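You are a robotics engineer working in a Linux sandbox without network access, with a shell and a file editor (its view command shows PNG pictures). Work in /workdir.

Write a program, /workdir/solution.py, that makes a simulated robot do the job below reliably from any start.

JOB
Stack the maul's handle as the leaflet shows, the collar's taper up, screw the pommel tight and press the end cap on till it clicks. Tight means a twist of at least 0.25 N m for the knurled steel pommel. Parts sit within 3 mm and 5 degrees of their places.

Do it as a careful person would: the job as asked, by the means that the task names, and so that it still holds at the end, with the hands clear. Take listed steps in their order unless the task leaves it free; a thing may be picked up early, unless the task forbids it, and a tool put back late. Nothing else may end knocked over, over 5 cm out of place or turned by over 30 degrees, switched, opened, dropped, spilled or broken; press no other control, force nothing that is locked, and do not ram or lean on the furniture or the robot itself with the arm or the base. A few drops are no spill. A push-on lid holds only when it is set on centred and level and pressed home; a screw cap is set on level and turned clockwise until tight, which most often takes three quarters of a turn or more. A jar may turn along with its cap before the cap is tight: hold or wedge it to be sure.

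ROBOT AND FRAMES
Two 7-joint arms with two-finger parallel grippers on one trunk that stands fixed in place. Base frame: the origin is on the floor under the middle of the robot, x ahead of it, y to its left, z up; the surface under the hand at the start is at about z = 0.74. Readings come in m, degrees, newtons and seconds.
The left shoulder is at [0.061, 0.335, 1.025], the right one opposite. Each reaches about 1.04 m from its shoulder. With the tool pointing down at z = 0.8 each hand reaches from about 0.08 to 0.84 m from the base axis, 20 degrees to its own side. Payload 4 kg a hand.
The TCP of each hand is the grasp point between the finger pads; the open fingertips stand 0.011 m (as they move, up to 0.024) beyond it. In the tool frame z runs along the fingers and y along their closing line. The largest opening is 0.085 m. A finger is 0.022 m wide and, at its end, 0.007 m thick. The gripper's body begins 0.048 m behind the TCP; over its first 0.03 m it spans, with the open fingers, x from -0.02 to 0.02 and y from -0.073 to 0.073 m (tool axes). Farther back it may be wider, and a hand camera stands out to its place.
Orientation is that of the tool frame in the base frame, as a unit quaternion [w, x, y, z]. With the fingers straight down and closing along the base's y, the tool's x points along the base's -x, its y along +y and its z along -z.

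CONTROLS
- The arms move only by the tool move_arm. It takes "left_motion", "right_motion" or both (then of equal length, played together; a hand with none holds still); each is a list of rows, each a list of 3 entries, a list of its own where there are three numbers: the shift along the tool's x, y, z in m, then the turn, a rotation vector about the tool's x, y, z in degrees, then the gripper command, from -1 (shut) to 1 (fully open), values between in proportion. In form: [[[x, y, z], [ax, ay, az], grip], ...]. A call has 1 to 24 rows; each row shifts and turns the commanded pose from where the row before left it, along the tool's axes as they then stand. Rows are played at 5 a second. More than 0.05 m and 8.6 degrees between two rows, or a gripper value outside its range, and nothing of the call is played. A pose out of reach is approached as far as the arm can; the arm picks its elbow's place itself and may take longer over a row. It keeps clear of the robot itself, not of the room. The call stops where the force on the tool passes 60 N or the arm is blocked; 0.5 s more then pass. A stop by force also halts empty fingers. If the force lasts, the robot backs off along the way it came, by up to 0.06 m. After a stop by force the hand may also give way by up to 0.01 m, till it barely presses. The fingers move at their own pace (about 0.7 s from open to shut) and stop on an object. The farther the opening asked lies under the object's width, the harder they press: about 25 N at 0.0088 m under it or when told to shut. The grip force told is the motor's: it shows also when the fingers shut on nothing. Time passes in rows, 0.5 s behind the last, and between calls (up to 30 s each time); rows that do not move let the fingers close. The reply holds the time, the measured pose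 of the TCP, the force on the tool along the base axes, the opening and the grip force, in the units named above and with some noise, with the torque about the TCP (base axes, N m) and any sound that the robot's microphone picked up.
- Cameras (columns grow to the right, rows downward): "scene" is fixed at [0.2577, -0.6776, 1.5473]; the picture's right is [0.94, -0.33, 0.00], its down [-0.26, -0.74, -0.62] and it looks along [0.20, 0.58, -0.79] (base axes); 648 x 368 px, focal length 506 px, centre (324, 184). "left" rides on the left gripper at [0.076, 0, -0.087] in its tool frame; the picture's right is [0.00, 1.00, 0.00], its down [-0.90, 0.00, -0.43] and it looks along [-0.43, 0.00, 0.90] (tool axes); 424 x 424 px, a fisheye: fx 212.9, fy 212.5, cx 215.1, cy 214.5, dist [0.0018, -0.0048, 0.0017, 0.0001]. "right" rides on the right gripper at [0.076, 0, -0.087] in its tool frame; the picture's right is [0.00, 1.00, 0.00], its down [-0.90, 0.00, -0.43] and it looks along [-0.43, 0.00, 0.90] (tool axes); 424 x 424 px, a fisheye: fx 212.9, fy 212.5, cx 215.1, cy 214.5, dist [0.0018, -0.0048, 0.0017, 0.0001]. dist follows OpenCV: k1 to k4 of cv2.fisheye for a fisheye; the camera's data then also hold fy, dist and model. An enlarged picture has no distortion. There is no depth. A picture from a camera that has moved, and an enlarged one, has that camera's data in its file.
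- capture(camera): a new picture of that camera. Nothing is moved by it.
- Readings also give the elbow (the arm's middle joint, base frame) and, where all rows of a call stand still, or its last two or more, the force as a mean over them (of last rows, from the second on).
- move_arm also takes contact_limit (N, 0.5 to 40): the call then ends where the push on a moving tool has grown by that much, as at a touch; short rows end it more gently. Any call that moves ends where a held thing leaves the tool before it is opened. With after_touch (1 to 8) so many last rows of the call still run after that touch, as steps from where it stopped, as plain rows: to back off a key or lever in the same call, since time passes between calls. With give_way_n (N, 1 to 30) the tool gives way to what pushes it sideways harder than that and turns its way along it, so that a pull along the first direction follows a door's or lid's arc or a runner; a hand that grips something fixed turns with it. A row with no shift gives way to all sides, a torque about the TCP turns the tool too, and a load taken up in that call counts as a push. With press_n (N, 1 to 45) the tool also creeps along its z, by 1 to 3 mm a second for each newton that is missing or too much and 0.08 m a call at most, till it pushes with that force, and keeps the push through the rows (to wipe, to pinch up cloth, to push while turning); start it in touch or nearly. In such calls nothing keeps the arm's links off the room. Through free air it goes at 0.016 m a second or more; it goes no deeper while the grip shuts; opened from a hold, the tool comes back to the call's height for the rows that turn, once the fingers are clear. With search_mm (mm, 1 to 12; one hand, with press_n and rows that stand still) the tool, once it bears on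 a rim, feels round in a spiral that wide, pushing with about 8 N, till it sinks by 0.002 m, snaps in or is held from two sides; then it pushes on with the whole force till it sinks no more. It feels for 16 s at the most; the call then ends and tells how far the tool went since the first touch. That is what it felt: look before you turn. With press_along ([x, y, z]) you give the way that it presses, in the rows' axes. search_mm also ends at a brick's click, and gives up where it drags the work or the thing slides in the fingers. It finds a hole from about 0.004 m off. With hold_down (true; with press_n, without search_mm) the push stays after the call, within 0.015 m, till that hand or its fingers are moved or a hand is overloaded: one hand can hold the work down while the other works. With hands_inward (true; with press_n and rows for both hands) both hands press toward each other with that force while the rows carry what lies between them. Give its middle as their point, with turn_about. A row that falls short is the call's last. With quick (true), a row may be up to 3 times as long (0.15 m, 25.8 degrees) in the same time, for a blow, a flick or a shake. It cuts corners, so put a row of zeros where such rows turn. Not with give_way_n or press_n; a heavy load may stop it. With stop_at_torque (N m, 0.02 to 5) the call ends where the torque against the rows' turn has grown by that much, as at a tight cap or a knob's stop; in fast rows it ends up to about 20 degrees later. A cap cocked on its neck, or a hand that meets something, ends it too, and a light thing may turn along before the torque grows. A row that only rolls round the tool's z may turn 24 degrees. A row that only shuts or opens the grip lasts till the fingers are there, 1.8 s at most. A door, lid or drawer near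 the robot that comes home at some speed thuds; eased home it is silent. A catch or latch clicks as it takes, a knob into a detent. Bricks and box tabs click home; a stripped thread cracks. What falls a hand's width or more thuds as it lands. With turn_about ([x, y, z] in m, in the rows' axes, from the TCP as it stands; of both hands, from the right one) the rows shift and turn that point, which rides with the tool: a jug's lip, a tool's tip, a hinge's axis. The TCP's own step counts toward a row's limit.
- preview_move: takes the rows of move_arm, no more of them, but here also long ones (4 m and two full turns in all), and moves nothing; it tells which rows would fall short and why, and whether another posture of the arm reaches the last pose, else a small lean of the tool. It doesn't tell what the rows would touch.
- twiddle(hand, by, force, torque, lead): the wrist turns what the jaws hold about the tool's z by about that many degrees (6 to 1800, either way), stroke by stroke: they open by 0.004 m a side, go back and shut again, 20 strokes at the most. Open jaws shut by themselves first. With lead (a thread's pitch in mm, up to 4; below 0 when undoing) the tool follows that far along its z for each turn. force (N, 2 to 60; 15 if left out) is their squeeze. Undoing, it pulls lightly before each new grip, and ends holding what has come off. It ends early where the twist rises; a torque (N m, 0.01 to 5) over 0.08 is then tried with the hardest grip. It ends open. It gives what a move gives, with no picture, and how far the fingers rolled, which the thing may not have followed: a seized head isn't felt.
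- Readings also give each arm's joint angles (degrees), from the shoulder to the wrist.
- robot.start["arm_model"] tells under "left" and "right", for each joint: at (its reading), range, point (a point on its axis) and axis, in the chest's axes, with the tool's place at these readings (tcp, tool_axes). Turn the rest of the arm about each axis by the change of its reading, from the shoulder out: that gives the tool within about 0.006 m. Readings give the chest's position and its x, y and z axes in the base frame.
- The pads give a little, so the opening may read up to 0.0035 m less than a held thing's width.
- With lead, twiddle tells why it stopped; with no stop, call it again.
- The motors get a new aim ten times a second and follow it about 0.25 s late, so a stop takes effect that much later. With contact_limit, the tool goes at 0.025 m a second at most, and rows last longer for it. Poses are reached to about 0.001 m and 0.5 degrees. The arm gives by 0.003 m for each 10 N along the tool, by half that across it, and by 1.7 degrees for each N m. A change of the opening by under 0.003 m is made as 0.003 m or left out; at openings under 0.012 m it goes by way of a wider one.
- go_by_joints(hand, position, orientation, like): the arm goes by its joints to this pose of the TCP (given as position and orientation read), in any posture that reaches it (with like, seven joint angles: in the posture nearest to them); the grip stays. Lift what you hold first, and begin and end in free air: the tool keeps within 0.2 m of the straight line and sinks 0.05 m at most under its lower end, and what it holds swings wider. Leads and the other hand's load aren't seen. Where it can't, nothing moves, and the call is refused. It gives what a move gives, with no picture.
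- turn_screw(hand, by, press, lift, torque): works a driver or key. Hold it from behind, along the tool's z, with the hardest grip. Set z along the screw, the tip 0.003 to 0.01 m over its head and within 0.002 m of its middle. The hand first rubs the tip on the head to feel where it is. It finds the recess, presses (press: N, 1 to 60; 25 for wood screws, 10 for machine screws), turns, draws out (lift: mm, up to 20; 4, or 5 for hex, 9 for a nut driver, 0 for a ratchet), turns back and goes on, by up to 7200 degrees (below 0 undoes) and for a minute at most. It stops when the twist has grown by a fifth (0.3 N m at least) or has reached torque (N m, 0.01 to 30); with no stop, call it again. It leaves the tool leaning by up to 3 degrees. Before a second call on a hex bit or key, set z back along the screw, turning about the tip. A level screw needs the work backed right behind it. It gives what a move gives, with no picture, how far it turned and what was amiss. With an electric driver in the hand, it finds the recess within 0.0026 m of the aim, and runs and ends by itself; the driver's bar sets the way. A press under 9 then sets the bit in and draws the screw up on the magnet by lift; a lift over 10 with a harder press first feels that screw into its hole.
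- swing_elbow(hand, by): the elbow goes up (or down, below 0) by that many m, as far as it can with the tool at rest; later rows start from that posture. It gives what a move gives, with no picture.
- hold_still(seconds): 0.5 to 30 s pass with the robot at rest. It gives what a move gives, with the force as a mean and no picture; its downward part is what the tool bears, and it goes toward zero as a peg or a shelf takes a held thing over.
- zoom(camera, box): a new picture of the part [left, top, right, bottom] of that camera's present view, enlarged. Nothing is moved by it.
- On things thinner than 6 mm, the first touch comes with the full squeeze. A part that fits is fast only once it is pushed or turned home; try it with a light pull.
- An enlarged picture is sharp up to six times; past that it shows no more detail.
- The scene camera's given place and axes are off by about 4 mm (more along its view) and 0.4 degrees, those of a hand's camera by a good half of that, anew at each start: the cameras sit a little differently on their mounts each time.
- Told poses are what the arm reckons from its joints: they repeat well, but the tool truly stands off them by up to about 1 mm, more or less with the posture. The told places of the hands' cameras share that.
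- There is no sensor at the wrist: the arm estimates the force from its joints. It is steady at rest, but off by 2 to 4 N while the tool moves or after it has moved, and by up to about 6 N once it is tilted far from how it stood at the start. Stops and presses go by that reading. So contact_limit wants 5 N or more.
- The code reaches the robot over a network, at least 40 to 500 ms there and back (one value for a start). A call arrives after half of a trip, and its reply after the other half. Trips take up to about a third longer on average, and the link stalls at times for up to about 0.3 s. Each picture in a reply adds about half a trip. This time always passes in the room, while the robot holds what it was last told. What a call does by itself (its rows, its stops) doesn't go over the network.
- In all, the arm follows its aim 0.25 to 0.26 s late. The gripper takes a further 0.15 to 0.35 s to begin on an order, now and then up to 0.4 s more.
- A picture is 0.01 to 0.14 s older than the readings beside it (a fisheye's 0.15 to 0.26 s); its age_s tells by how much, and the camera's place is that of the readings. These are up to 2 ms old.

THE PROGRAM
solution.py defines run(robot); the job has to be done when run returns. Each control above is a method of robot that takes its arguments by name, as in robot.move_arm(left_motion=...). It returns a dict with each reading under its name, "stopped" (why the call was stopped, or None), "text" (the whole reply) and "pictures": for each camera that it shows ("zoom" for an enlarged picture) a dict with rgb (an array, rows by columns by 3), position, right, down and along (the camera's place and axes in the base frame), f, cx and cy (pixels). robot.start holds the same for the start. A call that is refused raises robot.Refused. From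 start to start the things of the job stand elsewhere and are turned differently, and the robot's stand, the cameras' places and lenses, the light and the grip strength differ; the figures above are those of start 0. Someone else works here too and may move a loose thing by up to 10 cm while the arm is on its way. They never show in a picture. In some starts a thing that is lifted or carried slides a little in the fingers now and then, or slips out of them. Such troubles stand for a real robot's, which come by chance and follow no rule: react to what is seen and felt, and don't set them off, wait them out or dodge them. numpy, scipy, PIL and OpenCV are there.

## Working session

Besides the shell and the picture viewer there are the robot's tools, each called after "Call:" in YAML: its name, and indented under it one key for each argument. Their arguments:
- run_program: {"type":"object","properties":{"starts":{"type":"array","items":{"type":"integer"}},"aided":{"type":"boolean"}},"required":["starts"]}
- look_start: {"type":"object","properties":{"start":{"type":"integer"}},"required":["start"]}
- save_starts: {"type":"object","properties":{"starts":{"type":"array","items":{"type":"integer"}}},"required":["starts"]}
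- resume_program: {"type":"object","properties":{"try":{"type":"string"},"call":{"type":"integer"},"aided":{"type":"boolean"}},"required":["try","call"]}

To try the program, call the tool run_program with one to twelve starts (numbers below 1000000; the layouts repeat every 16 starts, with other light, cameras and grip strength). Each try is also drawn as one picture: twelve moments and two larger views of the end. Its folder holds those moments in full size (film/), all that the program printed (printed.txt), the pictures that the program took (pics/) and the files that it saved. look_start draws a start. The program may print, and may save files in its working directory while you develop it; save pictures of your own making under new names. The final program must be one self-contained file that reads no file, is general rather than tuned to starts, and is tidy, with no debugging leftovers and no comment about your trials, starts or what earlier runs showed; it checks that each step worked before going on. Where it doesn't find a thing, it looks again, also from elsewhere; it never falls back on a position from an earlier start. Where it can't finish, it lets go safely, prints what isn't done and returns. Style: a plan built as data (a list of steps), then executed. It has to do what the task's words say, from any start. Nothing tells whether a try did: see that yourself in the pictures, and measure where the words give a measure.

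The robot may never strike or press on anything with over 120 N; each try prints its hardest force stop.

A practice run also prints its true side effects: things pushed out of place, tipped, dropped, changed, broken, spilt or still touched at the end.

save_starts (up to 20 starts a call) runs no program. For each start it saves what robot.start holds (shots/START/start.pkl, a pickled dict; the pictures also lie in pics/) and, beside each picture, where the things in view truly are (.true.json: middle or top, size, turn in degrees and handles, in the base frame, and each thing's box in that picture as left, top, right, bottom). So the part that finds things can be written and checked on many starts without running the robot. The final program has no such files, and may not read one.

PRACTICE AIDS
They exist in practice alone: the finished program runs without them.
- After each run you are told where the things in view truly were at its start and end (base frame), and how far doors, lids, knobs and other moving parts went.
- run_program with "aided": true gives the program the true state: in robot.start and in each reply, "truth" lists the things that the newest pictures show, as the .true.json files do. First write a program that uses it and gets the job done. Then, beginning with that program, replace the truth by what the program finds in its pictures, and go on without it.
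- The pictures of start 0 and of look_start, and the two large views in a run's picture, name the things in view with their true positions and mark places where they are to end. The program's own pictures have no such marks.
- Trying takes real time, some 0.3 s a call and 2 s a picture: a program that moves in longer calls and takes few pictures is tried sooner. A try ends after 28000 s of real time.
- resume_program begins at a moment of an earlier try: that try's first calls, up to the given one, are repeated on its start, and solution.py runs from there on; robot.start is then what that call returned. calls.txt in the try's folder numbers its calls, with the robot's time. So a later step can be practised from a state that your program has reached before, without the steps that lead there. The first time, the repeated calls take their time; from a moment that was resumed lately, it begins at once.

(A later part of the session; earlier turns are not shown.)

Call:
run_program:
  starts: [17,18,19,20,21,24]
  aided: true

```text
start 17: the program ran to its end; ended at 633 s after 356 calls; force stops 0; side effects: none; picture: runs/019_start17/film.png
truly, at the start (base frame, m): maul head middle [0.399, -0.207, 0.851], turned -13.0 degrees; brass collar middle [0.61, -0.376, 0.76], turned -70.0 degrees; black leather washer middle [0.689, 0.187, 0.744], turned 97.0 degrees; red leather washer middle [0.44, -0.065, 0.758], turned 170.0 degrees; brass shim middle [0.485, -0.322, 0.763], turned -88.0 degrees; orange leather washer middle [0.675, -0.125, 0.759], turned -110.0 degrees; cream leather washer middle [0.508, -0.185, 0.759], turned 90.0 degrees; orange leather washer middle [0.407, -0.33, 0.759], turned -76.0 degrees; cream leather washer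 middle [0.441, 0.136, 0.759], turned 17.0 degrees; brass shim middle [0.475, 0.047, 0.763], turned -88.0 degrees; red leather washer middle [0.379, 0.121, 0.758], turned -29.0 degrees; black leather washer middle [0.611, -0.267, 0.758], turned -151.0 degrees; knurled steel pommel middle [0.366, 0.036, 0.76], turned 94.0 degrees; brass end cap middle [0.37, -0.09, 0.76], turned -28.0 degrees; maul board middle [0.509, -0.092, 0.753], turned -88.0 degrees; maul leaflet middle [0.82, -0.195, 0.873], turned -88.0 degrees
truly, at the end (base frame, m): maul head middle [0.4, -0.207, 0.851], turned -12.0 degrees; brass collar middle [0.4, -0.207, 0.832], turned -66.0 degrees; black leather washer middle [0.4, -0.207, 0.92], turned 101.0 degrees; red leather washer middle [0.4, -0.206, 0.852], turned 165.0 degrees; brass shim middle [0.4, -0.206, 0.858], turned -75.0 degrees; orange leather washer middle [0.4, -0.207, 0.887], turned -122.0 degrees; cream leather washer middle [0.4, -0.207, 0.876], turned 92.0 degrees; orange leather washer middle [0.4, -0.206, 0.865], turned -72.0 degrees; cream leather washer middle [0.4, -0.207, 0.898], turned 13.0 degrees; brass shim middle [0.4, -0.207, 0.905], turned -93.0 degrees; red leather washer middle [0.4, -0.206, 0.911], turned -43.0 degrees; black leather washer middle [0.4, -0.206, 0.843], turned -165.0 degrees; knurled steel pommel middle [0.4, -0.207, 0.931], turned 53.0 degrees; brass end cap middle [0.4, -0.207, 0.946], turned -28.0 degrees; yellow duster middle [0.662, 0.459, 0.763], its own corners [[0.771, 0.485, 0.742], [0.677, 0.469, 0.74], [0.585, 0.368, 0.741], [0.682, 0.488, 0.802]], 20% lying open
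stack part 11 (black): the black needed a new grip
set the pommel on: the pommel doesn't go onto the tang
The maul is assembled.

start 18: the program ran to its end; ended at 757 s after 360 calls; force stops 0; side effects: none; picture: runs/019_start18/film.png
truly, at the start (base frame, m): maul head middle [0.297, -0.147, 0.851], turned -142.0 degrees; brass collar middle [0.538, -0.333, 0.76], turned -70.0 degrees; black leather washer middle [0.553, 0.244, 0.758], turned 171.0 degrees; red leather washer middle [0.268, -0.054, 0.758], turned 65.0 degrees; brass shim middle [0.375, -0.265, 0.763], turned -90.0 degrees; orange leather washer middle [0.537, 0.102, 0.759], turned -105.0 degrees; cream leather washer middle [0.44, -0.14, 0.759], turned -170.0 degrees; orange leather washer middle [0.26, -0.294, 0.759], turned 178.0 degrees; cream leather washer middle [0.425, 0.23, 0.759], turned 65.0 degrees; brass shim middle [0.375, 0.105, 0.763], turned -90.0 degrees; red leather washer middle [0.4, 0.05, 0.758], turned 150.0 degrees; black leather washer middle [0.588, -0.056, 0.751], turned -81.0 degrees; knurled steel pommel middle [0.431, 0.144, 0.76], turned -142.0 degrees; brass end cap middle [0.354, 0.041, 0.76], turned 18.0 degrees; maul board middle [0.405, -0.035, 0.753], turned -90.0 degrees; maul leaflet middle [0.747, 0.065, 0.873], turned -93.0 degrees
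truly, at the end (base frame, m): maul head middle [0.296, -0.147, 0.851], turned -144.0 degrees; brass collar middle [0.296, -0.147, 0.832], turned -82.0 degrees; black leather washer middle [0.296, -0.147, 0.92], turned 161.0 degrees; red leather washer middle [0.296, -0.147, 0.852], turned 74.0 degrees; brass shim middle [0.296, -0.147, 0.858], turned -92.0 degrees; orange leather washer middle [0.296, -0.147, 0.887], turned -103.0 degrees; cream leather washer middle [0.296, -0.147, 0.876], turned -170.0 degrees; orange leather washer middle [0.296, -0.147, 0.865], turned -169.0 degrees; cream leather washer middle [0.296, -0.147, 0.898], turned 73.0 degrees; brass shim middle [0.296, -0.147, 0.905], turned -88.0 degrees; red leather washer middle [0.296, -0.147, 0.911], turned 149.0 degrees; black leather washer middle [0.296, -0.147, 0.843], turned -46.0 degrees; knurled steel pommel middle [0.296, -0.147, 0.931], turned 170.0 degrees; brass end cap middle [0.296, -0.147, 0.946], turned 28.0 degrees; yellow duster middle [0.562, 0.509, 0.763], its own corners [[0.671, 0.535, 0.742], [0.577, 0.519, 0.74], [0.485, 0.418, 0.741], [0.582, 0.538, 0.802]], 20% lying open
stack part 2 (black): the black is not where it was
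stack part 9 (shim): the shim lies otherwise than it seemed
set the pommel on: the left arm was stopped: stopped in row 4 (left hand): the held thing left the tool; the c
The maul is assembled.

start 19: the program ran to its end; ended at 602 s after 343 calls; force stops 0; side effects: none; picture: runs/019_start19/film.png
truly, at the start (base frame, m): maul head middle [0.343, 0.147, 0.851], turned -179.0 degrees; brass collar middle [0.295, -0.246, 0.76], turned -172.0 degrees; black leather washer middle [0.599, 0.264, 0.758], turned -36.0 degrees; red leather washer middle [0.491, -0.039, 0.758], turned -151.0 degrees; brass shim middle [0.427, -0.251, 0.763], turned -89.0 degrees; orange leather washer middle [0.627, -0.034, 0.756], turned 96.0 degrees; cream leather washer middle [0.314, -0.148, 0.759], turned 11.0 degrees; orange leather washer middle [0.421, -0.349, 0.759], turned 67.0 degrees; cream leather washer middle [0.451, 0.29, 0.759], turned -115.0 degrees; brass shim middle [0.418, 0.119, 0.763], turned -89.0 degrees; red leather washer middle [0.497, 0.034, 0.758], turned -118.0 degrees; black leather washer middle [0.554, -0.03, 0.758], turned -156.0 degrees; knurled steel pommel middle [0.351, 0.035, 0.76], turned -27.0 degrees; brass end cap middle [0.463, -0.09, 0.76], turned 137.0 degrees; maul board middle [0.451, -0.02, 0.753], turned -89.0 degrees
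truly, at the end (base frame, m): maul head middle [0.343, 0.147, 0.851], turned -179.0 degrees; black leather washer middle [0.599, 0.264, 0.758], turned -36.0 degrees; red leather washer middle [0.491, -0.039, 0.758], turned -151.0 degrees; orange leather washer middle [0.343, 0.147, 0.865], turned 104.0 degrees; cream leather washer middle [0.343, 0.147, 0.876], turned 11.0 degrees; cream leather washer middle [0.451, 0.29, 0.759], turned -115.0 degrees; brass shim middle [0.457, 0.072, 0.755], turned -83.0 degrees; red leather washer middle [0.343, 0.147, 0.852], turned -122.0 degrees; black leather washer middle [0.343, 0.147, 0.843], turned -163.0 degrees; knurled steel pommel middle [0.35, 0.035, 0.76], turned -27.0 degrees; brass end cap middle [0.463, -0.09, 0.76], turned 137.0 degrees; yellow duster middle [0.612, 0.559, 0.763], its own corners [[0.721, 0.585, 0.742], [0.627, 0.568, 0.74], [0.535, 0.468, 0.741], [0.633, 0.588, 0.802]], 20% lying open
stack part 4 (shim): the shim lies otherwise than it seemed
stack part 5 (orange): the orange needed a new grip
stack part 5 (orange): the orange is not where it was
stack part 6 (cream): the cream lies otherwise than it seemed
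stack part 8 (cream): the cream needed a new grip
stack part 8 (cream): the cream lies otherwise than it seemed
stack part 8 (cream): the cream lies otherwise than it seemed
stack part 8 (cream): the cream lies otherwise than it seemed
Stopped at 'stack part 8 (cream)': no cream can be found that the fingers can get at
Not done: stack part 8 (cream); stack part 9 (shim); stack part 10 (red); stack part 11 (black); set the pommel on; scre

start 20: the program ran to its end; ended at 627 s after 346 calls; force stops 0; side effects: none; picture: runs/019_start20/film.png
truly, at the start (base frame, m): maul head middle [0.257, 0.223, 0.851], turned 45.0 degrees; brass collar middle [0.492, -0.213, 0.76], turned 56.0 degrees; black leather washer middle [0.544, 0.249, 0.758], turned 143.0 degrees; red leather washer middle [0.227, -0.005, 0.758], turned 163.0 degrees; brass shim middle [0.362, -0.167, 0.763], turned -90.0 degrees; orange leather washer middle [0.504, 0.046, 0.759], turned -128.0 degrees; cream leather washer middle [0.288, -0.024, 0.759], turned 1.0 degrees; orange leather washer middle [0.519, -0.132, 0.759], turned 16.0 degrees; cream leather washer middle [0.361, 0.376, 0.759], turned -166.0 degrees; brass shim middle [0.365, 0.203, 0.763], turned -90.0 degrees; red leather washer middle [0.439, 0.063, 0.758], turned 54.0 degrees; black leather washer middle [0.571, 0.077, 0.753], turned -92.0 degrees; knurled steel pommel middle [0.33, 0.152, 0.76], turned 178.0 degrees; brass end cap middle [0.303, 0.07, 0.76], turned -179.0 degrees; maul board middle [0.394, 0.063, 0.753], turned -90.0 degrees; maul leaflet middle [0.745, 0.037, 0.873], turned -101.0 degrees
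truly, at the end (base frame, m): maul head middle [0.256, 0.223, 0.851], turned 45.0 degrees; brass collar middle [0.255, 0.223, 0.832], turned 66.0 degrees; black leather washer middle [0.255, 0.223, 0.843], turned 126.0 degrees; red leather washer middle [0.255, 0.223, 0.852], turned 159.0 degrees; brass shim middle [0.256, 0.224, 0.905], turned -84.0 degrees; orange leather washer middle [0.256, 0.223, 0.865], turned -129.0 degrees; cream leather washer middle [0.256, 0.224, 0.898], turned 6.0 degrees; orange leather washer middle [0.256, 0.224, 0.887], turned 25.0 degrees; cream leather washer middle [0.256, 0.224, 0.876], turned -170.0 degrees; brass shim middle [0.256, 0.223, 0.858], turned -94.0 degrees; red leather washer middle [0.256, 0.223, 0.911], turned 55.0 degrees; black leather washer middle [0.256, 0.223, 0.92], turned -103.0 degrees; knurled steel pommel middle [0.256, 0.223, 0.931], turned 129.0 degrees; brass end cap middle [0.256, 0.223, 0.946], turned -179.0 degrees; yellow duster middle [0.562, 0.609, 0.763], its own corners [[0.671, 0.635, 0.742], [0.577, 0.618, 0.74], [0.485, 0.518, 0.741], [0.583, 0.638, 0.802]], 20% lying open
stack part 11 (black): the black needed a new grip
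The maul is assembled.

start 21: the program ran to its end; ended at 674 s after 369 calls; force stops 0; side effects: none; picture: runs/019_start21/film.png
truly, at the start (base frame, m): maul head middle [0.516, -0.108, 0.851], turned -70.0 degrees; brass collar middle [0.658, -0.241, 0.76], turned -121.0 degrees; black leather washer middle [0.719, 0.233, 0.758], turned 81.0 degrees; red leather washer middle [0.548, 0.054, 0.758], turned -37.0 degrees; brass shim middle [0.525, -0.265, 0.763], turned -90.0 degrees; orange leather washer middle [0.731, 0.034, 0.756], turned 18.0 degrees; cream leather washer middle [0.391, -0.163, 0.759], turned -161.0 degrees; orange leather washer middle [0.608, -0.351, 0.759], turned 134.0 degrees; cream leather washer middle [0.527, 0.254, 0.759], turned 113.0 degrees; brass shim middle [0.525, 0.105, 0.763], turned -90.0 degrees; red leather washer middle [0.38, -0.052, 0.755], turned 58.0 degrees; black leather washer middle [0.609, -0.035, 0.758], turned 55.0 degrees; knurled steel pommel middle [0.644, 0.287, 0.76], turned -120.0 degrees; brass end cap middle [0.43, 0.031, 0.76], turned -109.0 degrees; maul board middle [0.555, -0.035, 0.753], turned -90.0 degrees; yellow duster middle [0.712, 0.509, 0.763], its own corners [[0.821, 0.535, 0.742], [0.727, 0.519, 0.74], [0.635, 0.418, 0.741], [0.732, 0.538, 0.802]], 20% lying open
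truly, at the end (base frame, m): maul head middle [0.517, -0.107, 0.851], turned -69.0 degrees; brass collar middle [0.517, -0.107, 0.832], turned -118.0 degrees; black leather washer middle [0.517, -0.107, 0.92], turned 83.0 degrees; red leather washer middle [0.517, -0.107, 0.911], turned -37.0 degrees; brass shim middle [0.517, -0.107, 0.858], turned -102.0 degrees; orange leather washer middle [0.517, -0.107, 0.865], turned 9.0 degrees; cream leather washer middle [0.517, -0.107, 0.876], turned -171.0 degrees; orange leather washer middle [0.517, -0.107, 0.887], turned 133.0 degrees; cream leather washer middle [0.517, -0.107, 0.898], turned 117.0 degrees; brass shim middle [0.517, -0.107, 0.905], turned -93.0 degrees; red leather washer middle [0.517, -0.107, 0.852], turned 67.0 degrees; black leather washer middle [0.517, -0.107, 0.843], turned 50.0 degrees; knurled steel pommel middle [0.517, -0.107, 0.931], turned -161.0 degrees; brass end cap middle [0.517, -0.107, 0.946], turned -114.0 degrees
stack part 3 (red): the red needed a new grip
stack part 5 (orange): the orange needed a new grip
stack part 8 (cream): the fingers missed the cream
The maul is assembled.

start 24: the program ran to its end; ended at 643 s after 347 calls; force stops 0; side effects: none; picture: runs/019_start24/film.png
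truly, at the start (base frame, m): maul head middle [0.528, -0.025, 0.851], turned 112.0 degrees; brass collar middle [0.419, -0.271, 0.76], turned -109.0 degrees; black leather washer middle [0.615, 0.212, 0.758], turned -133.0 degrees; red leather washer middle [0.396, -0.053, 0.758], turned 100.0 degrees; brass shim middle [0.462, -0.193, 0.763], turned -91.0 degrees; orange leather washer middle [0.656, 0.139, 0.759], turned -176.0 degrees; cream leather washer middle [0.476, 0.111, 0.759], turned 165.0 degrees; orange leather washer middle [0.535, -0.217, 0.759], turned -170.0 degrees; cream leather washer middle [0.448, 0.344, 0.759], turned -33.0 degrees; brass shim middle [0.471, 0.177, 0.763], turned -91.0 degrees; red leather washer middle [0.376, 0.21, 0.758], turned -122.0 degrees; black leather washer middle [0.67, -0.088, 0.754], turned 157.0 degrees; knurled steel pommel middle [0.568, 0.353, 0.76], turned -88.0 degrees; brass end cap middle [0.375, 0.057, 0.76], turned -148.0 degrees; maul board middle [0.497, 0.037, 0.753], turned -91.0 degrees; yellow duster middle [0.662, 0.559, 0.763], its own corners [[0.771, 0.585, 0.742], [0.677, 0.569, 0.74], [0.585, 0.468, 0.741], [0.682, 0.588, 0.802]], 20% lying open
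truly, at the end (base frame, m): maul head middle [0.527, -0.024, 0.851], turned 111.0 degrees; brass collar middle [0.526, -0.024, 0.832], turned -113.0 degrees; black leather washer middle [0.527, -0.024, 0.92], turned -147.0 degrees; red leather washer middle [0.527, -0.024, 0.852], turned 109.0 degrees; brass shim middle [0.527, -0.024, 0.858], turned -79.0 degrees; orange leather washer middle [0.527, -0.024, 0.887], turned 177.0 degrees; cream leather washer middle [0.527, -0.024, 0.876], turned 160.0 degrees; orange leather washer middle [0.527, -0.024, 0.865], turned 166.0 degrees; cream leather washer middle [0.527, -0.024, 0.898], turned -43.0 degrees; brass shim middle [0.527, -0.024, 0.905], turned -98.0 degrees; red leather washer middle [0.527, -0.024, 0.911], turned -121.0 degrees; black leather washer middle [0.527, -0.024, 0.843], turned 169.0 degrees; knurled steel pommel middle [0.527, -0.024, 0.931], turned -133.0 degrees; brass end cap middle [0.527, -0.024, 0.946], turned -150.0 degrees; yellow duster middle [0.662, 0.559, 0.763], its own corners [[0.771, 0.585, 0.742], [0.677, 0.569, 0.74], [0.585, 0.468, 0.741], [0.682, 0.588, 0.802]], 20% lying open
stack part 2 (black): the black needed a new grip
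The maul is assembled.
```

```bash
cd /workdir && ls && wc -l src/*.py && cat src/10_head.py src/20_shapes.py src/30_view.py
```

```text
build.sh
dev
mont.py
pics
runs
shots
solution.py
src
src_v1
start0
truth_tab.py
v
   81 src/10_head.py
   91 src/20_shapes.py
  159 src/30_view.py
  167 src/40_find.py
  185 src/50_arm.py
  108 src/60_bench.py
  556 src/70_job.py
   48 src/80_plan.py
 1395 total
"""Assembles the leather-handled maul: stacks the handle, screws the pommel tight and presses the cap on.

Things are found by laying models of their edges onto the hand cameras' pictures.
Lengths are in metres and angles in degrees unless a name says otherwise.
"""
import math
from collections import Counter
from dataclasses import dataclass, field
from itertools import product
from typing import Callable

import cv2
import numpy as np
from scipy import ndimage
from scipy.spatial.transform import Rotation

HANDLE = ("collar", "black", "red", "shim", "orange", "cream", "orange", "cream", "shim", "red", "black")

MM = 0.001
UP = np.array([0.0, 0.0, 1.0])
TABLE_Z = 0.740
BOARD_Z = 0.754
BOARD_HALF = np.array([0.17, 0.36])
SHIM_RISE = 0.008
HEAD_RADIUS = 0.029
HEAD_HEIGHT = 0.072
TANG_HEIGHT = 0.193
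THREAD_PITCH_MM = 1.25

HOVER_Z = 0.83
TRAVEL_Z = 1.0
SURVEY_Z = 1.09
TRIES = 8


class Setback(Exception):
    """Something went wrong that a fresh look and another try may mend."""


class Unfinished(Exception):
    """The job can't be taken further."""


def unit(vector):
    return np.asarray(vector, float) / np.linalg.norm(vector)


def apart(a, b):
    """Distance between two places as seen from above."""
    return math.hypot(a[0] - b[0], a[1] - b[1])


def at_height(point, z):
    return np.array([point[0], point[1], z])


def heading(degrees):
    return np.array([math.cos(math.radians(degrees)), math.sin(math.radians(degrees)), 0.0])


def bearing(vector):
    return math.degrees(math.atan2(vector[1], vector[0]))


def turn(vector_degrees):
    return Rotation.from_rotvec(vector_degrees, degrees=True).as_matrix()


def turn_of(matrix):
    return Rotation.from_matrix(matrix).as_rotvec(degrees=True)


def tilt_of(axis):
    return math.degrees(math.acos(np.clip(axis[2], -1.0, 1.0)))


def circle(centre, radius, axis=UP, count=24):
    angles = np.linspace(0, 2 * np.pi, count, endpoint=False)
    return centre + radius * np.c_[np.cos(angles), np.sin(angles)] @ np.linalg.svd(axis[None])[2][1:]


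# ---------------------------------------------------------------- shapes

class Shape:
    """A turned solid, given by its section: (radius, height) corners in mm, counter-clockwise."""

    CELL = 0.25 * MM

    def __init__(self, section, unsure=(0.0, 0.0)):
        corners = np.array(section, float) * MM
        self.radius, self.height = corners.max(axis=0)
        self.corners = corners - [0.0, self.height / 2]
        self.unsure = np.array(unsure) - self.height / 2
        sides = np.roll(corners, -1, axis=0) - corners
        self.normals = np.c_[sides[:, 1], -sides[:, 0]] / np.linalg.norm(sides, axis=1)[:, None]
        cells = np.round(corners / self.CELL).astype(np.int32) + [0, 2]
        solid = np.zeros(cells.max(axis=0)[::-1] + 3, np.uint8)
        self.solid = cv2.erode(cv2.fillPoly(solid, [cells], 1), np.ones((5, 5), np.uint8)) > 0

    def hides(self, points, eye):
        """Which of the points, in the shape's own axes, lie behind it as seen from the eye."""
        rays = eye - points
        rays /= np.linalg.norm(rays, axis=1)[:, None]
        steps = np.geomspace(0.8 * MM, math.hypot(2 * self.radius, self.height), 36)
        probes = points[:, None] + rays[:, None] * steps[:, None]
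        rows = np.clip((probes[..., 2] + self.height / 2) / self.CELL + 2.5, 0, self.solid.shape[0] - 1)
        columns = np.minimum(np.hypot(probes[..., 0], probes[..., 1]) / self.CELL + 0.5, self.solid.shape[1] - 1)
        return self.solid[rows.astype(int), columns.astype(int)].any(axis=1)

    def outline(self, centre, axis, eye):
        """Points on the edges that the eye sees, and the edges' directions there."""
        toward = eye - centre
        across = unit(np.cross(axis, toward + 1e-6))
        frame = np.c_[np.cross(across, axis), across, axis]
        eye = toward @ frame
        spacing = self.radius / 12
        points, tangents = [], []
        for i, (r, z) in enumerate(self.corners):
            normal, next_corner = self.normals[i], self.corners[(i + 1) % len(self.corners)]
            previous = self.normals[i - 1]
            if r > 0 and previous[0] * normal[1] > previous[1] * normal[0]:
                angles = np.linspace(0, 2 * np.pi, max(24, int(2 * np.pi * r / spacing)), endpoint=False)
                c, s = np.cos(angles), np.sin(angles)
                before, after = (n[0] * (eye[0] * c - r) + n[1] * (eye[2] - z) > 0 for n in (previous, normal))
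                seen = (before ^ after) | (before & after & (previous @ normal < 0.9))
                points.append(np.c_[r * c, r * s, np.full_like(c, z)][seen])
                tangents.append(np.c_[-s, c, 0 * c][seen])
            graze = (r - normal[1] * (eye[2] - z) / normal[0]) / eye[0] if normal[0] > 0.05 else 2.0
            if abs(graze) < 1:
                side = next_corner - (r, z)
                count = max(1, int(np.linalg.norm(side) / spacing))
                line = (r, z) + side * ((np.arange(count) + 0.5) / count)[:, None]
                for s in (math.sqrt(1 - graze ** 2), -math.sqrt(1 - graze ** 2)):
                    points.append(np.c_[line[:, 0] * graze, line[:, 0] * s, line[:, 1]])
                    tangents.append(np.tile(unit([side[0] * graze, side[0] * s, side[1]]), (count, 1)))
        points, tangents = np.vstack(points), np.vstack(tangents)
        keep = ~self.hides(points, eye) & ~((points[:, 2] > self.unsure[0]) & (points[:, 2] < self.unsure[1]))
        return centre + points[keep] @ frame.T, tangents[keep] @ frame.T


def ring(radius, height, bore=5.6):
    return Shape([(bore, 0), (radius, 0), (radius, height), (bore, height)])


SHAPES = {
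    "collar": Shape([(5.7, 0), (21, 0), (21, 4), (15.6, 13), (5.7, 13)]),
    "black": ring(15, 9),
    "red": ring(16, 9),
    "orange": ring(17, 11),
    "cream": ring(17, 11),
    "shim": ring(16.5, 3, bore=5.8),
    "pommel": Shape([(4.6, 0), (17, 0), (18, 13), (4.6, 13)]),
    "cap": Shape([(0, 0), (8.8, 0), (9, 7.7), (8.2, 8.7), (6.4, 10.9), (3.5, 12.5), (0, 13)]),
}


def maul_shape(stacked):
    """The head with its tang and the given parts on it; the loose parts' own edges are left out."""
    section = [(0, 0), (27, 0), (29, 2), (29, 68), (27, 70), (23, 70), (23, 72)]
    z = HEAD_HEIGHT / MM
    for kind in stacked:
        radius, height = SHAPES[kind].radius / MM - 0.01 * len(section), SHAPES[kind].height / MM
        section += [(radius, z), (radius, z + height)]
        z += height
    unsure = (HEAD_HEIGHT + MM / 10, (z + 0.1) * MM) if stacked else (0.0, 0.0)
    if z < 167:
        section += [(4.95, z), (4.95, 167)]
        z = 168.5
    section += [(4, z), (4, 191), (3, 191), (3, 193), (0, 193)]
    return Shape(section, unsure)


# ---------------------------------------------------------------- pictures

class Camera:
    """Where a camera stands and how it maps the room to pixels."""

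    def __init__(self, data, correction=np.zeros(6)):
        axes = np.c_[data["right"], data["down"], data["along"]]
        self.eye = data["position"] + axes @ correction[:3]
        self.axes = axes @ turn(correction[3:])
        self.focal = np.array([data["f"], data.get("fy", data["f"])])
        self.middle = np.array([data["cx"], data["cy"]])
        self.fisheye = data.get("model") == "fisheye"
        self.dist = data.get("dist")

    def project(self, points):
        local = (np.asarray(points) - self.eye) @ self.axes
        if not self.fisheye:
            return self.middle + self.focal * local[..., :2] / np.maximum(local[..., 2:], 1e-3)
        off_axis = np.linalg.norm(local[..., :2], axis=-1, keepdims=True) + 1e-9
        angle = np.arctan2(off_axis, local[..., 2:])
        angle = angle * (1 + sum(k * angle ** (2 * i + 2) for i, k in enumerate(self.dist)))
        return self.middle + self.focal * local[..., :2] * angle / off_axis

    def on_level(self, point, z):
        """Where the line of sight through the point meets the level z."""
        return self.eye + (point - self.eye) * (z - self.eye[2]) / (point[2] - self.eye[2])


def sample(image, pixels):
    """The image's values at the given pixels, which may have any leading shape."""
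    flat = np.asarray(pixels, np.float32).reshape(-1, 2)
    width = min(len(flat), 1024)
    padded = np.resize(flat, (-(-len(flat) // width), width, 2))
    values = cv2.remap(image, padded, None, cv2.INTER_LINEAR, borderMode=cv2.BORDER_REPLICATE)
    return values.reshape(-1, *image.shape[2:])[:len(flat)].reshape(*np.shape(pixels)[:-1], *image.shape[2:])


def edge_tensor(rgb, blur):
    """Per pixel the three numbers that give the colour edge's strength across any direction."""
    smooth = cv2.GaussianBlur(np.log(rgb.astype(np.float32) + 30), (0, 0), blur)
    gx, gy = (cv2.Sobel(smooth, -1, dx, 1 - dx, scale=1 / 8) for dx in (1, 0))
    return np.dstack([(gx * gx).mean(axis=2), (gx * gy).mean(axis=2), (gy * gy).mean(axis=2)])


def strength_across(tensor, normals):
    nx, ny = normals[..., 0], normals[..., 1]
    return np.sqrt(np.maximum(tensor[..., 0] * nx * nx + 2 * tensor[..., 1] * nx * ny + tensor[..., 2] * ny * ny, 0))


class View(Camera):
    """A picture, with the means to lay the edges of a model onto it."""

    def __init__(self, picture, correction=np.zeros(6)):
        super().__init__(picture, correction)
        self.rgb = np.ascontiguousarray(picture["rgb"])
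        self.tensor = edge_tensor(self.rgb, 1.0)
        self.faint = 0.008 + 1.5 * float(np.median(np.sqrt(self.tensor[..., 0] + self.tensor[..., 2])))

    def shows(self, pixels, margin=2):
        size = np.array(self.rgb.shape[1::-1])
        inside = ((pixels >= margin) & (pixels < size - margin)).all(axis=-1)
        return inside & (np.linalg.norm(pixels - size / 2, axis=-1) < 0.52 * size[0]) if self.fisheye else inside

    def colour(self, points):
        """The logarithms of the typical red, green and blue at the points."""
        return np.log(np.median(sample(self.rgb, self.project(points)), axis=0) + 8.0)

    def trace(self, points, tangents):
        """The pixels of edge points and the edges' normals in the picture."""
        pixels = self.project(points)
        along = self.project(points + 1e-4 * tangents) - pixels
        normals = along[:, ::-1] * [1, -1]
        return pixels, normals / (np.linalg.norm(normals, axis=1)[:, None] + 1e-12)

    def strength(self, pixels, normals):
        return strength_across(sample(self.tensor, pixels), normals) * self.shows(pixels)

    def agreement(self, points, tangents):
        """From 0 to 1: how much of the model's outline lies on sharp edges of the picture."""
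        pixels, normals = self.trace(points, tangents)
        steps = np.array([-4.0, -0.6, 0.0, 0.6, 4.0])
        across = self.strength(pixels[:, None] + normals[:, None] * steps[:, None], normals[:, None])
        along = self.strength(pixels, normals[:, ::-1] * [1, -1])
        ridge = across[:, 1:4].max(axis=1) - np.maximum(across[:, [0, 4]].mean(axis=1), 0.7 * along)
        ridge = np.maximum(ridge, 0)
        return float(np.mean(ridge / (ridge + self.faint)))

    def slide(self, points, tangents, ways, reach):
        """The shift along two ways, up to the reach, that lays the outline best on the edges, and its worth."""
        pixels, normals = self.trace(points, tangents)
        rates = np.stack([(self.project(points + 1e-4 * way) - pixels) / 1e-4 for way in ways])
        count = int(min(reach * np.linalg.norm(rates, axis=2).mean(axis=1).max() / 1.5, 22)) + 1
        steps = np.linspace(-reach, reach, 2 * count + 1)
        shifts = np.stack(np.meshgrid(steps, steps), axis=-1).reshape(-1, 2)
        few = slice(None, None, max(1, len(points) // 70))
        edges = self.strength(pixels[few] + np.einsum("sw,wnk->snk", shifts, rates[:, few]), normals[few])
        worth = (edges / (edges + 2 * self.faint)).mean(axis=1)
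        return shifts[worth.argmax()] @ np.array(ways), float(worth.max())

    def snap(self, points, tangents, motions, slack, spans=(5, 4, 3, 2, 2), first=0.0):
        """Amounts of the given small motions of the points that put them on the nearest edges.

        Each motion is an array like the points; slack is how far each may plausibly go."""
        motions, amounts = np.array(motions), np.zeros(len(motions)) + first
        stiffness = np.diag(1 / np.square(slack))
        for span in spans:
            moved = points + np.tensordot(amounts, motions, 1)
            pixels, normals = self.trace(moved, tangents)
            steps = np.arange(-span - 0.5, span + 0.75, 0.5)
            edges = self.strength(pixels[:, None] + normals[:, None] * steps[:, None], normals[:, None])
            peaks = (edges[:, 1:-1] > edges[:, :-2]) & (edges[:, 1:-1] >= edges[:, 2:])
            best = 1 + (np.sqrt(edges[:, 1:-1]) * peaks * np.exp(-0.5 * (steps[1:-1] / span) ** 2)).argmax(axis=1)
            low, top, high = (edges[np.arange(len(best)), best + k] for k in (-1, 0, 1))
            gaps = steps[best] + np.clip(0.25 * (high - low) / np.maximum(2 * top - low - high, 1e-9), -0.5, 0.5)
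            trust = peaks.any(axis=1) * top ** 2 / (top ** 2 + self.faint ** 2)
            rates = ((self.project(moved + 1e-4 * motions) - pixels) / 1e-4 * normals).sum(axis=2).T
            change = np.zeros(len(motions))
            for _ in range(4):
                weights = 0.25 * trust / (1 + ((gaps - rates @ change) / (0.4 * span)) ** 2)
                change = np.linalg.solve(rates.T @ (weights[:, None] * rates) + stiffness,
                                         rates.T @ (weights * gaps) - stiffness @ amounts)
            amounts += change
        return amounts

    def fit(self, shape, centre, axis, reach, height_slack, tilt_slack):
        """The shape's centre, axis and agreement after moving it onto the picture's edges."""
        level = np.eye(3)[:2]
        if reach:
            centre = centre + self.slide(*shape.outline(centre, axis, self.eye), level, reach)[0]
        start = centre
        for spans in [(10, 7, 5)] * (tilt_slack > 3) + [(5, 4, 3), (3, 2, 2)]:
            points, tangents = shape.outline(centre, axis, self.eye)
            points = points + (start - centre)
            hinges = np.linalg.svd(axis[None])[2][1:]
            motions = [np.broadcast_to(way, points.shape) for way in np.eye(3)]
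            motions += [np.cross(hinge, points - start) for hinge in hinges]
            slack = [0.02, 0.02, height_slack] + [math.radians(tilt_slack)] * 2
            first = np.r_[centre - start, 0, 0]
            amounts = self.snap(points, tangents, motions, slack, spans, first)
            centre, axis = start + amounts[:3], turn(np.degrees(amounts[3:] @ hinges)) @ axis
        return centre, axis, self.agreement(*shape.outline(centre, axis, self.eye))


def camera_correction(sightings, z):
    """The shift and turn, in its own axes, that makes a camera see one upright maul in all the sightings.

    Each sighting is a view with the maul's centre and axis in it; z is the centre's true height.
    Also gives the largest misfit that is left."""
    rows, misfits = [], []
    for (view, centre, axis), rise in product(sightings, (-0.03, 0.09)):
        point = centre + rise * axis
        rows.append(np.c_[view.axes, np.radians(np.cross(view.axes.T, point - view.eye).T), -np.eye(3)[:, :2]])
        misfits.append((z + rise) * UP - point)
    rows, misfits = np.vstack(rows), np.concatenate(misfits)
    stiffness = np.diag([0.1] * 3 + [0.001] * 3 + [0.0] * 2) ** 2
    solution = np.linalg.solve(rows.T @ rows + stiffness, rows.T @ misfits)
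    return solution[:6], np.abs(rows @ solution - misfits).max()
```

```bash
cd /workdir && cat src/40_find.py src/50_arm.py
```

```text
# ---------------------------------------------------------------- finding things

@dataclass
class Board:
    """The grey board, its long side across the robot."""
    centre: np.ndarray
    yaw: float

    def place(self, x, y):
        return self.centre + x * heading(self.yaw) + y * heading(self.yaw + 90)

    def edge(self, point):
        """How far inside the nearest edge the point is, and the way out across that edge."""
        ways = [heading(self.yaw + 90 * k) for k in range(4)]
        depths = [BOARD_HALF[k % 2] - (point - self.centre) @ way for k, way in enumerate(ways)]
        return min(depths), ways[int(np.argmin(depths))]

    def level(self, point):
        return BOARD_Z if self.edge(point)[0] > 0 else TABLE_Z

    def rim(self, count=24):
        """Points along the edges and the way out at each."""
        points, ways = [], []
        for k in range(4):
            out, along = heading(self.yaw + 90 * k), heading(self.yaw + 90 * k + 90)
            spread = np.linspace(-0.98, 0.98, count)[:, None] * BOARD_HALF[1 - k % 2]
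            points.append(self.centre + BOARD_HALF[k % 2] * out + spread * along)
            ways.append(np.tile(out, (count, 1)))
        return np.vstack(points), np.vstack(ways)


def find_board(views):
    """The board, as the rectangle that is grey inside and has the table's green round it; None if unseen."""
    cell = 2 * MM
    xs, ys = np.arange(-0.1, 1.1, cell), np.arange(-0.9, 0.9, cell)
    grid = np.dstack([*np.meshgrid(xs, ys), np.full((len(ys), len(xs)), BOARD_Z)])
    greens = []
    for view in views:
        pixels = view.project(grid)
        light = np.log(cv2.blur(sample(view.rgb, pixels).astype(np.float32), (3, 3)) + 10)
        greens.append(np.where(view.shows(pixels), greenness_of(light), np.nan))

    def contrast(board):
        points, ways = board.rim()
        outside, inside = ((points + side * ways - grid[0, 0])[:, :2] / cell for side in (0.004, -0.004))
        return sum(np.nansum(np.clip(sample(green, outside) - sample(green, inside), -0.15, 0.15))
                   for green in greens) / (0.15 * len(points))

    def best_near(board, reach, step, yaws):
        shifts = np.arange(-reach, reach + step / 2, step)
        return max((Board(board.centre + [dx, dy, 0], board.yaw + yaw) for dx in shifts for dy in shifts
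                    for yaw in yaws), key=contrast)

    scores = []
    for yaw in range(-10, 11, 2):
        points, ways = Board(np.zeros(3), yaw).rim()
        kernel = np.zeros((451, 301), np.float32)
        for side in (0.005, 0.012, -0.005, -0.012):
            columns, rows = np.round((points + side * ways)[:, :2] / cell + (150, 225)).astype(int).T
            kernel[rows, columns] = np.sign(side)
        score = sum(cv2.filter2D(np.nan_to_num(np.clip(green, -0.1, 0.4), nan=0.1), -1, kernel) for green in greens)
        scores.append((score.max(), yaw, grid.reshape(-1, 3)[score.argmax()]))
    _, yaw, centre = max(scores, key=lambda entry: entry[0])
    board = best_near(Board(centre, yaw), 0.008, 0.002, np.arange(-1.5, 1.6, 0.5))
    return board if contrast(board) > 0.4 else None


def round_things(view, middle, half, z, radii, least):
    """Places on the level z that have edges all round them within the radii (mm), the clearest first."""
    xs, ys = (middle[k] + np.arange(-half[k], half[k], MM) for k in range(2))
    grid = np.dstack([*np.meshgrid(xs, ys), np.full((len(ys), len(xs)), z)])
    pixels = view.project(grid)
    tensor = edge_tensor(sample(cv2.GaussianBlur(view.rgb, (0, 0), 0.7), pixels), 1.0)
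    faint = 0.004 + 2 * np.median(np.sqrt(tensor[..., 0] + tensor[..., 2]))
    shown, votes = view.shows(pixels), []
    for angle in range(0, 360, 20):
        way = heading(angle)[:2]
        edge = np.maximum(strength_across(tensor, way) - strength_across(tensor, heading(angle + 90)), 0) * shown
        spoke = np.zeros((2 * radii[1] + 1,) * 2, np.uint8)
        cv2.line(spoke, *(tuple(int(round(v)) for v in radii[1] + r * way) for r in radii), 1)
        votes.append(cv2.dilate((edge / (edge + faint)).astype(np.float32), spoke, borderValue=0))
    score = cv2.GaussianBlur(np.sort(votes, axis=0)[1:10].mean(axis=0), (0, 0), 1.0)
    peaks = (score == ndimage.maximum_filter(score, radii[0] + radii[1])) & (score > least)
    return list(grid[peaks][np.argsort(-score[peaks])])


@dataclass(eq=False)
class Part:
    """A loose part; its votes add up how well each kind has matched it in all pictures."""
    kind: str
    centre: np.ndarray
    axis: np.ndarray
    votes: Counter = field(default_factory=Counter)

    @property
    def shape(self):
        return SHAPES[self.kind]

    @property
    def sure(self):
        rival = max((vote for kind, vote in self.votes.items() if kind != self.kind), default=0.0)
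        return self.votes[self.kind] - rival > 0.15


def warmth_of(colour):
    return colour[0] - colour[2]


def greenness_of(colour):
    return colour[..., 1] - (colour[..., 0] + colour[..., 2]) / 2


def kinds_by_colour(view, face, surround, grey):
    """The kinds of part that the colour at the face's points allows; grey is the board's colour."""
    colour = view.colour(face)
    red, green, blue = colour - grey
    warmth, light = red - blue, colour.max() - view.colour(surround).max()
    hue = (red - green) / max(warmth, 0.1)
    brass = hue < 0.45 and (warmth > 0.25 or colour.max() > math.log(250))
    allowed = {
        "collar": brass,
        "shim": brass,
        "cap": brass,
        "red": warmth > 0.2 and hue > 0.76,
        "orange": warmth > 0.25 and 0.34 < hue <= 0.76,
        "cream": warmth < 0.35 and light > 0.15,
        "black": warmth < 0.28 and light < 0.45,
        "pommel": warmth < 0.35,
    }
    return [kind for kind in SHAPES if allowed[kind]]


def resting_fit(view, kind, spot, board, grey):
    """Centre, axis and agreement of a part of that kind lying near the spot, flat or else propped up."""
    shape, (depth, out) = SHAPES[kind], board.edge(spot)
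    levels = [BOARD_Z] * int(depth > -0.012) + [TABLE_Z] * int(depth < 0)
    flat = max((view.fit(shape, view.on_level(spot, level + shape.height / 2), UP, 0.009, 0.0007, 0.5)
                for level in levels), key=lambda fit: fit[2])
    if kind == "shim" and warmth_of(view.colour(circle(flat[0], 0.002)) - grey) > 0.2:
        return view.fit(shape, view.on_level(flat[0], BOARD_Z + SHIM_RISE + shape.height / 2), UP, 0.002, 0.0007, 0.5)
    guesses = []
    if -0.03 < depth < 0.008:
        guesses += [(BOARD_Z, tilt * np.cross(UP, out)) for tilt in (28, 40, 52)]
    if flat[2] < 0.55:
        guesses += [(levels[0] + shape.height / 2 + 0.004, 18 * heading(way)) for way in range(0, 360, 60)]
    fits = [view.fit(shape, view.on_level(spot, z), turn(tilt) @ UP, 0.011, 0.002, 10) for z, tilt in guesses]
    return max([flat] + [fit for fit in fits if tilt_of(fit[1]) > 5 and fit[2] > flat[2] + 0.05],
               key=lambda fit: fit[2])


def identify(view, spot, small, board, grey, earlier=None):
    """The part that the view shows at the spot, or None; earlier is what was known of it."""
    face = np.vstack([circle(spot, radius * MM) for radius in ((3, 5, 6) if small else (8, 10, 12))])
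    kinds = [kind for kind in kinds_by_colour(view, face, circle(spot, 0.032), grey) if (kind == "cap") == small]
    fits = {kind: resting_fit(view, kind, spot, board, grey) for kind in kinds}
    fits = {kind: fit for kind, fit in fits.items() if fit[2] > 0.42}
    if not fits:
        return None
    votes = Counter(earlier.votes if earlier else {})
    for kind, (centre, axis, agreement) in fits.items():
        shape = SHAPES[kind]
        length = len(shape.outline(centre, axis, view.eye)[0]) * shape.radius / 12
        votes[kind] += (agreement - 0.3) * length / 0.2
    kind = max(fits, key=votes.get)
    return Part(kind, *fits[kind][:2], votes)


# ---------------------------------------------------------------- arms

def tool_axes(yaw, lean=(0.0, 0.0, 0.0)):
    """The tool's axes when it points down, is turned by the yaw and then leans about its own axes."""
    return turn(yaw * UP) @ np.diag([-1.0, 1.0, -1.0]) @ turn(lean)


def tip_length(opening):
    """How far the fingertips stand beyond the TCP."""
    return math.sqrt(0.0575 ** 2 - (opening / 2 - 0.0055) ** 2) - 0.033


def hand_clearance(position, axes, width, opening, balls):
    """The least gap between balls (x, y, z, radius) and the hand whose fingers close from the opening to the width."""
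    tip, outer = tip_length(width), opening / 2 + 0.009
    # Each box: x from, x to, |y| from, |y| to, z from, z to, rounding.
    boxes = np.array([[-0.011, 0.011, width / 2, outer, -0.03, tip, 0.0],
                      [-0.02, 0.02, 0.0, outer + 0.028, -0.085, -0.015, 0.0],
                      [-0.055, 0.098, 0.0, 0.018, -0.12, -0.085, 0.0],
                      [0.0, 0.079, 0.0, 0.046, -0.165, -0.14, 0.0],
                      [0.0, 0.0, 0.0, 0.0, -0.3, -0.09, 0.042]])
    local = (balls[:, :3] - position) @ axes
    local[:, 1] = np.abs(local[:, 1])
    outside = np.maximum(boxes[:, None, 0:6:2] - local, local - boxes[:, None, 1:6:2]).clip(0)
    return (np.linalg.norm(outside, axis=2) - boxes[:, 6:] - balls[:, 3]).min()


class Arm:
    """One arm with its gripper and camera; both arms share the newest readings."""

    WRIST = 0.31
    REACH = (0.27, 0.715)

    def __init__(self, robot, side, readings):
        self.robot, self.side, self.readings = robot, side, readings
        self.sign = 1 if side == "left" else -1
        self.shoulder = np.array([0.061, 0.335 * self.sign, 1.025])
        self.rest_yaw = 180 - 90 * self.sign
        self.lens = robot.start["pictures"][side]
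        self.mount = {key: self.axes.T @ self.lens[key] for key in ("right", "down", "along")}
        self.mount_offset = self.axes.T @ (self.lens["position"] - self.position)
        self.correction = np.zeros(6)
        self.grey = np.zeros(3)
        self.grip = 1.0
        self.parked = False
        self.sounds = []

    @property
    def position(self):
        return np.array(self.readings[self.side + "_position"])

    @property
    def axes(self):
        return Rotation.from_quat(np.roll(self.readings[self.side + "_orientation"], -1)).as_matrix()

    @property
    def opening(self):
        return self.readings[self.side + "_opening"]

    @property
    def yaw(self):
        rough = self.middle_yaw(self.position) - self.sign * self.readings[self.side + "_joint angles"][6]
        return rough + (bearing(self.axes[:, 1]) - 90 - rough + 180) % 360 - 180

    @property
    def lean(self):
        return turn_of(tool_axes(self.yaw).T @ self.axes)

    def middle_yaw(self, position):
        """The yaw at which the last joint stands in the middle of its range."""
        return bearing(position - self.shoulder) + 180

    def easy_yaw(self, position, yaw):
        middle = self.middle_yaw(position)
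        return float(np.clip(yaw, middle - 100, middle + 100))

    def within_reach(self, position, pointing=-UP):
        """The position, drawn toward or away from the shoulder on its level until the arm reaches it."""
        wrist = position - self.WRIST * pointing - self.shoulder
        near, far = (math.sqrt(max(reach ** 2 - wrist[2] ** 2, 0.01)) for reach in self.REACH)
        out = math.hypot(wrist[0], wrist[1])
        return position + at_height(wrist, 0.0) * (np.clip(out, near, far) / out - 1)

    def reaches(self, position, pointing=-UP):
        return apart(self.within_reach(position, pointing), position) < MM

    def call(self, control, **arguments):
        reply = getattr(self.robot, control)(**arguments)
        self.readings.update(reply)
        self.sounds.append(str(reply.get("heard", "")))
        self.parked = False
        return reply

    def rows(self, waypoints, step, degrees=7.0):
        """The rows that lead through waypoints (position, yaw, lean), bending the way to stay within reach."""
        position, axes, rows = self.position, self.axes, []
        start = np.r_[position, self.yaw, self.lean]
        for waypoint in waypoints:
            change = np.r_[waypoint] - start
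            swing = abs(change[3]) + np.linalg.norm(change[4:])
            count = max(1, math.ceil(np.linalg.norm(change[:3]) / step), math.ceil(swing / degrees))
            for pose in start + np.outer(np.arange(1, count + 1) / count, change):
                next_axes = tool_axes(pose[3], pose[4:])
                shift = self.within_reach(pose[:3], next_axes[:, 2]) - position
                shift *= min(1.0, 1.2 * step / (np.linalg.norm(shift) + 1e-9))
                rows.append([(axes.T @ shift).tolist(), turn_of(axes.T @ next_axes).tolist(), self.grip])
                position, axes = position + shift, next_axes
            start = start + change
        return rows

    def play(self, rows, **limits):
        """Plays the rows and tells why they were stopped, if they were."""
        for first in range(0, len(rows), 24):
            stopped = self.call("move_arm", **{self.side + "_motion": rows[first:first + 24]}, **limits)["stopped"]
            if stopped:
                return stopped
        return None

    def waypoint(self, position, yaw=None, lean=None):
        return position, self.yaw if yaw is None else yaw, self.lean if lean is None else lean

    def move(self, position, yaw=None, lean=None, via=(), precision=0.005):
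        """Goes through free air to the pose, by way of other positions, and makes sure of arriving."""
        goal = self.waypoint(position, yaw, lean)
        target = self.within_reach(position, tool_axes(*goal[1:])[:, 2])
        waypoints = [self.waypoint(via[0])] + [(point, *goal[1:]) for point in via[1:]] if via else []
        for _ in range(3):
            stopped = self.play(self.rows(waypoints + [goal], 0.04))
            miss, waypoints = np.linalg.norm(self.position - target), []
            if stopped:
                raise Setback(f"the {self.side} arm was stopped: {stopped}")
            if miss < precision or miss > 0.02:
                break
        if miss > 0.005:
            raise Setback(f"the {self.side} arm fell short")

    def feel(self, position, yaw=None, lean=None, limit=6, step=0.005):
        """Goes slowly to the pose and tells whether it got there untouched."""
        return not self.play(self.rows([self.waypoint(position, yaw, lean)], step), contact_limit=limit)

    def rise(self, z=TRAVEL_Z):
        if self.position[2] < z - 0.005:
            self.move(at_height(self.position, z))

    def set_opening(self, opening):
        """Sets the opening that the next rows ask for."""
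        self.grip = float(np.clip(opening / 0.085 * 2 - 1, -1, 1))

    def work_fingers(self, opening):
        self.set_opening(opening)
        self.play([[[0.0] * 3, [0.0] * 3, self.grip]])

    def park(self):
        if not self.parked:
            self.move(np.array([0.40, 0.43 * self.sign, 1.08]), 180 - 60 * self.sign, np.zeros(3),
                      via=[at_height(self.position, max(self.position[2], TRAVEL_Z))], precision=0.005)
            self.parked = True

    def take_posture(self):
        """Goes by the joints to the posture from which the whole board is reached without a twist of the arm."""
        orientation = np.roll(Rotation.from_matrix(tool_axes(180 - 60 * self.sign)).as_quat(), 1)
        for position in ([0.42, 0.30 * self.sign, 1.10], [0.40, 0.42 * self.sign, 1.15]):
            try:
                reply = self.call("go_by_joints", hand=self.side, position=position,
                                  orientation=orientation.tolist(), like=[0, 10, 0, 85, 0, 85, 60])
            except self.robot.Refused:
                continue
            if not reply["stopped"]:
                return True
        return False

    def look(self, points=None):
        """A view from the hand's camera: all it sees, or enlarged round the points."""
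        if points is None:
            return View(self.robot.capture(camera=self.side)["pictures"][self.side], self.correction)
        pose = {key: self.axes @ way for key, way in self.mount.items()}
        camera = Camera({**self.lens, **pose, "position": self.position + self.axes @ self.mount_offset})
        pixels, size = camera.project(points), self.lens["rgb"].shape[0]
        low, high = pixels.min(axis=0).clip(0, size), pixels.max(axis=0).clip(0, size)
        side = int(np.clip((high - low).max(), size / 6 + 1, size))
        left, top = (int(corner) for corner in np.clip((low + high - side) / 2, 0, size - side))
        reply = self.robot.zoom(camera=self.side, box=[left, top, left + side, top + side])
        return View(reply["pictures"]["zoom"], self.correction)
```

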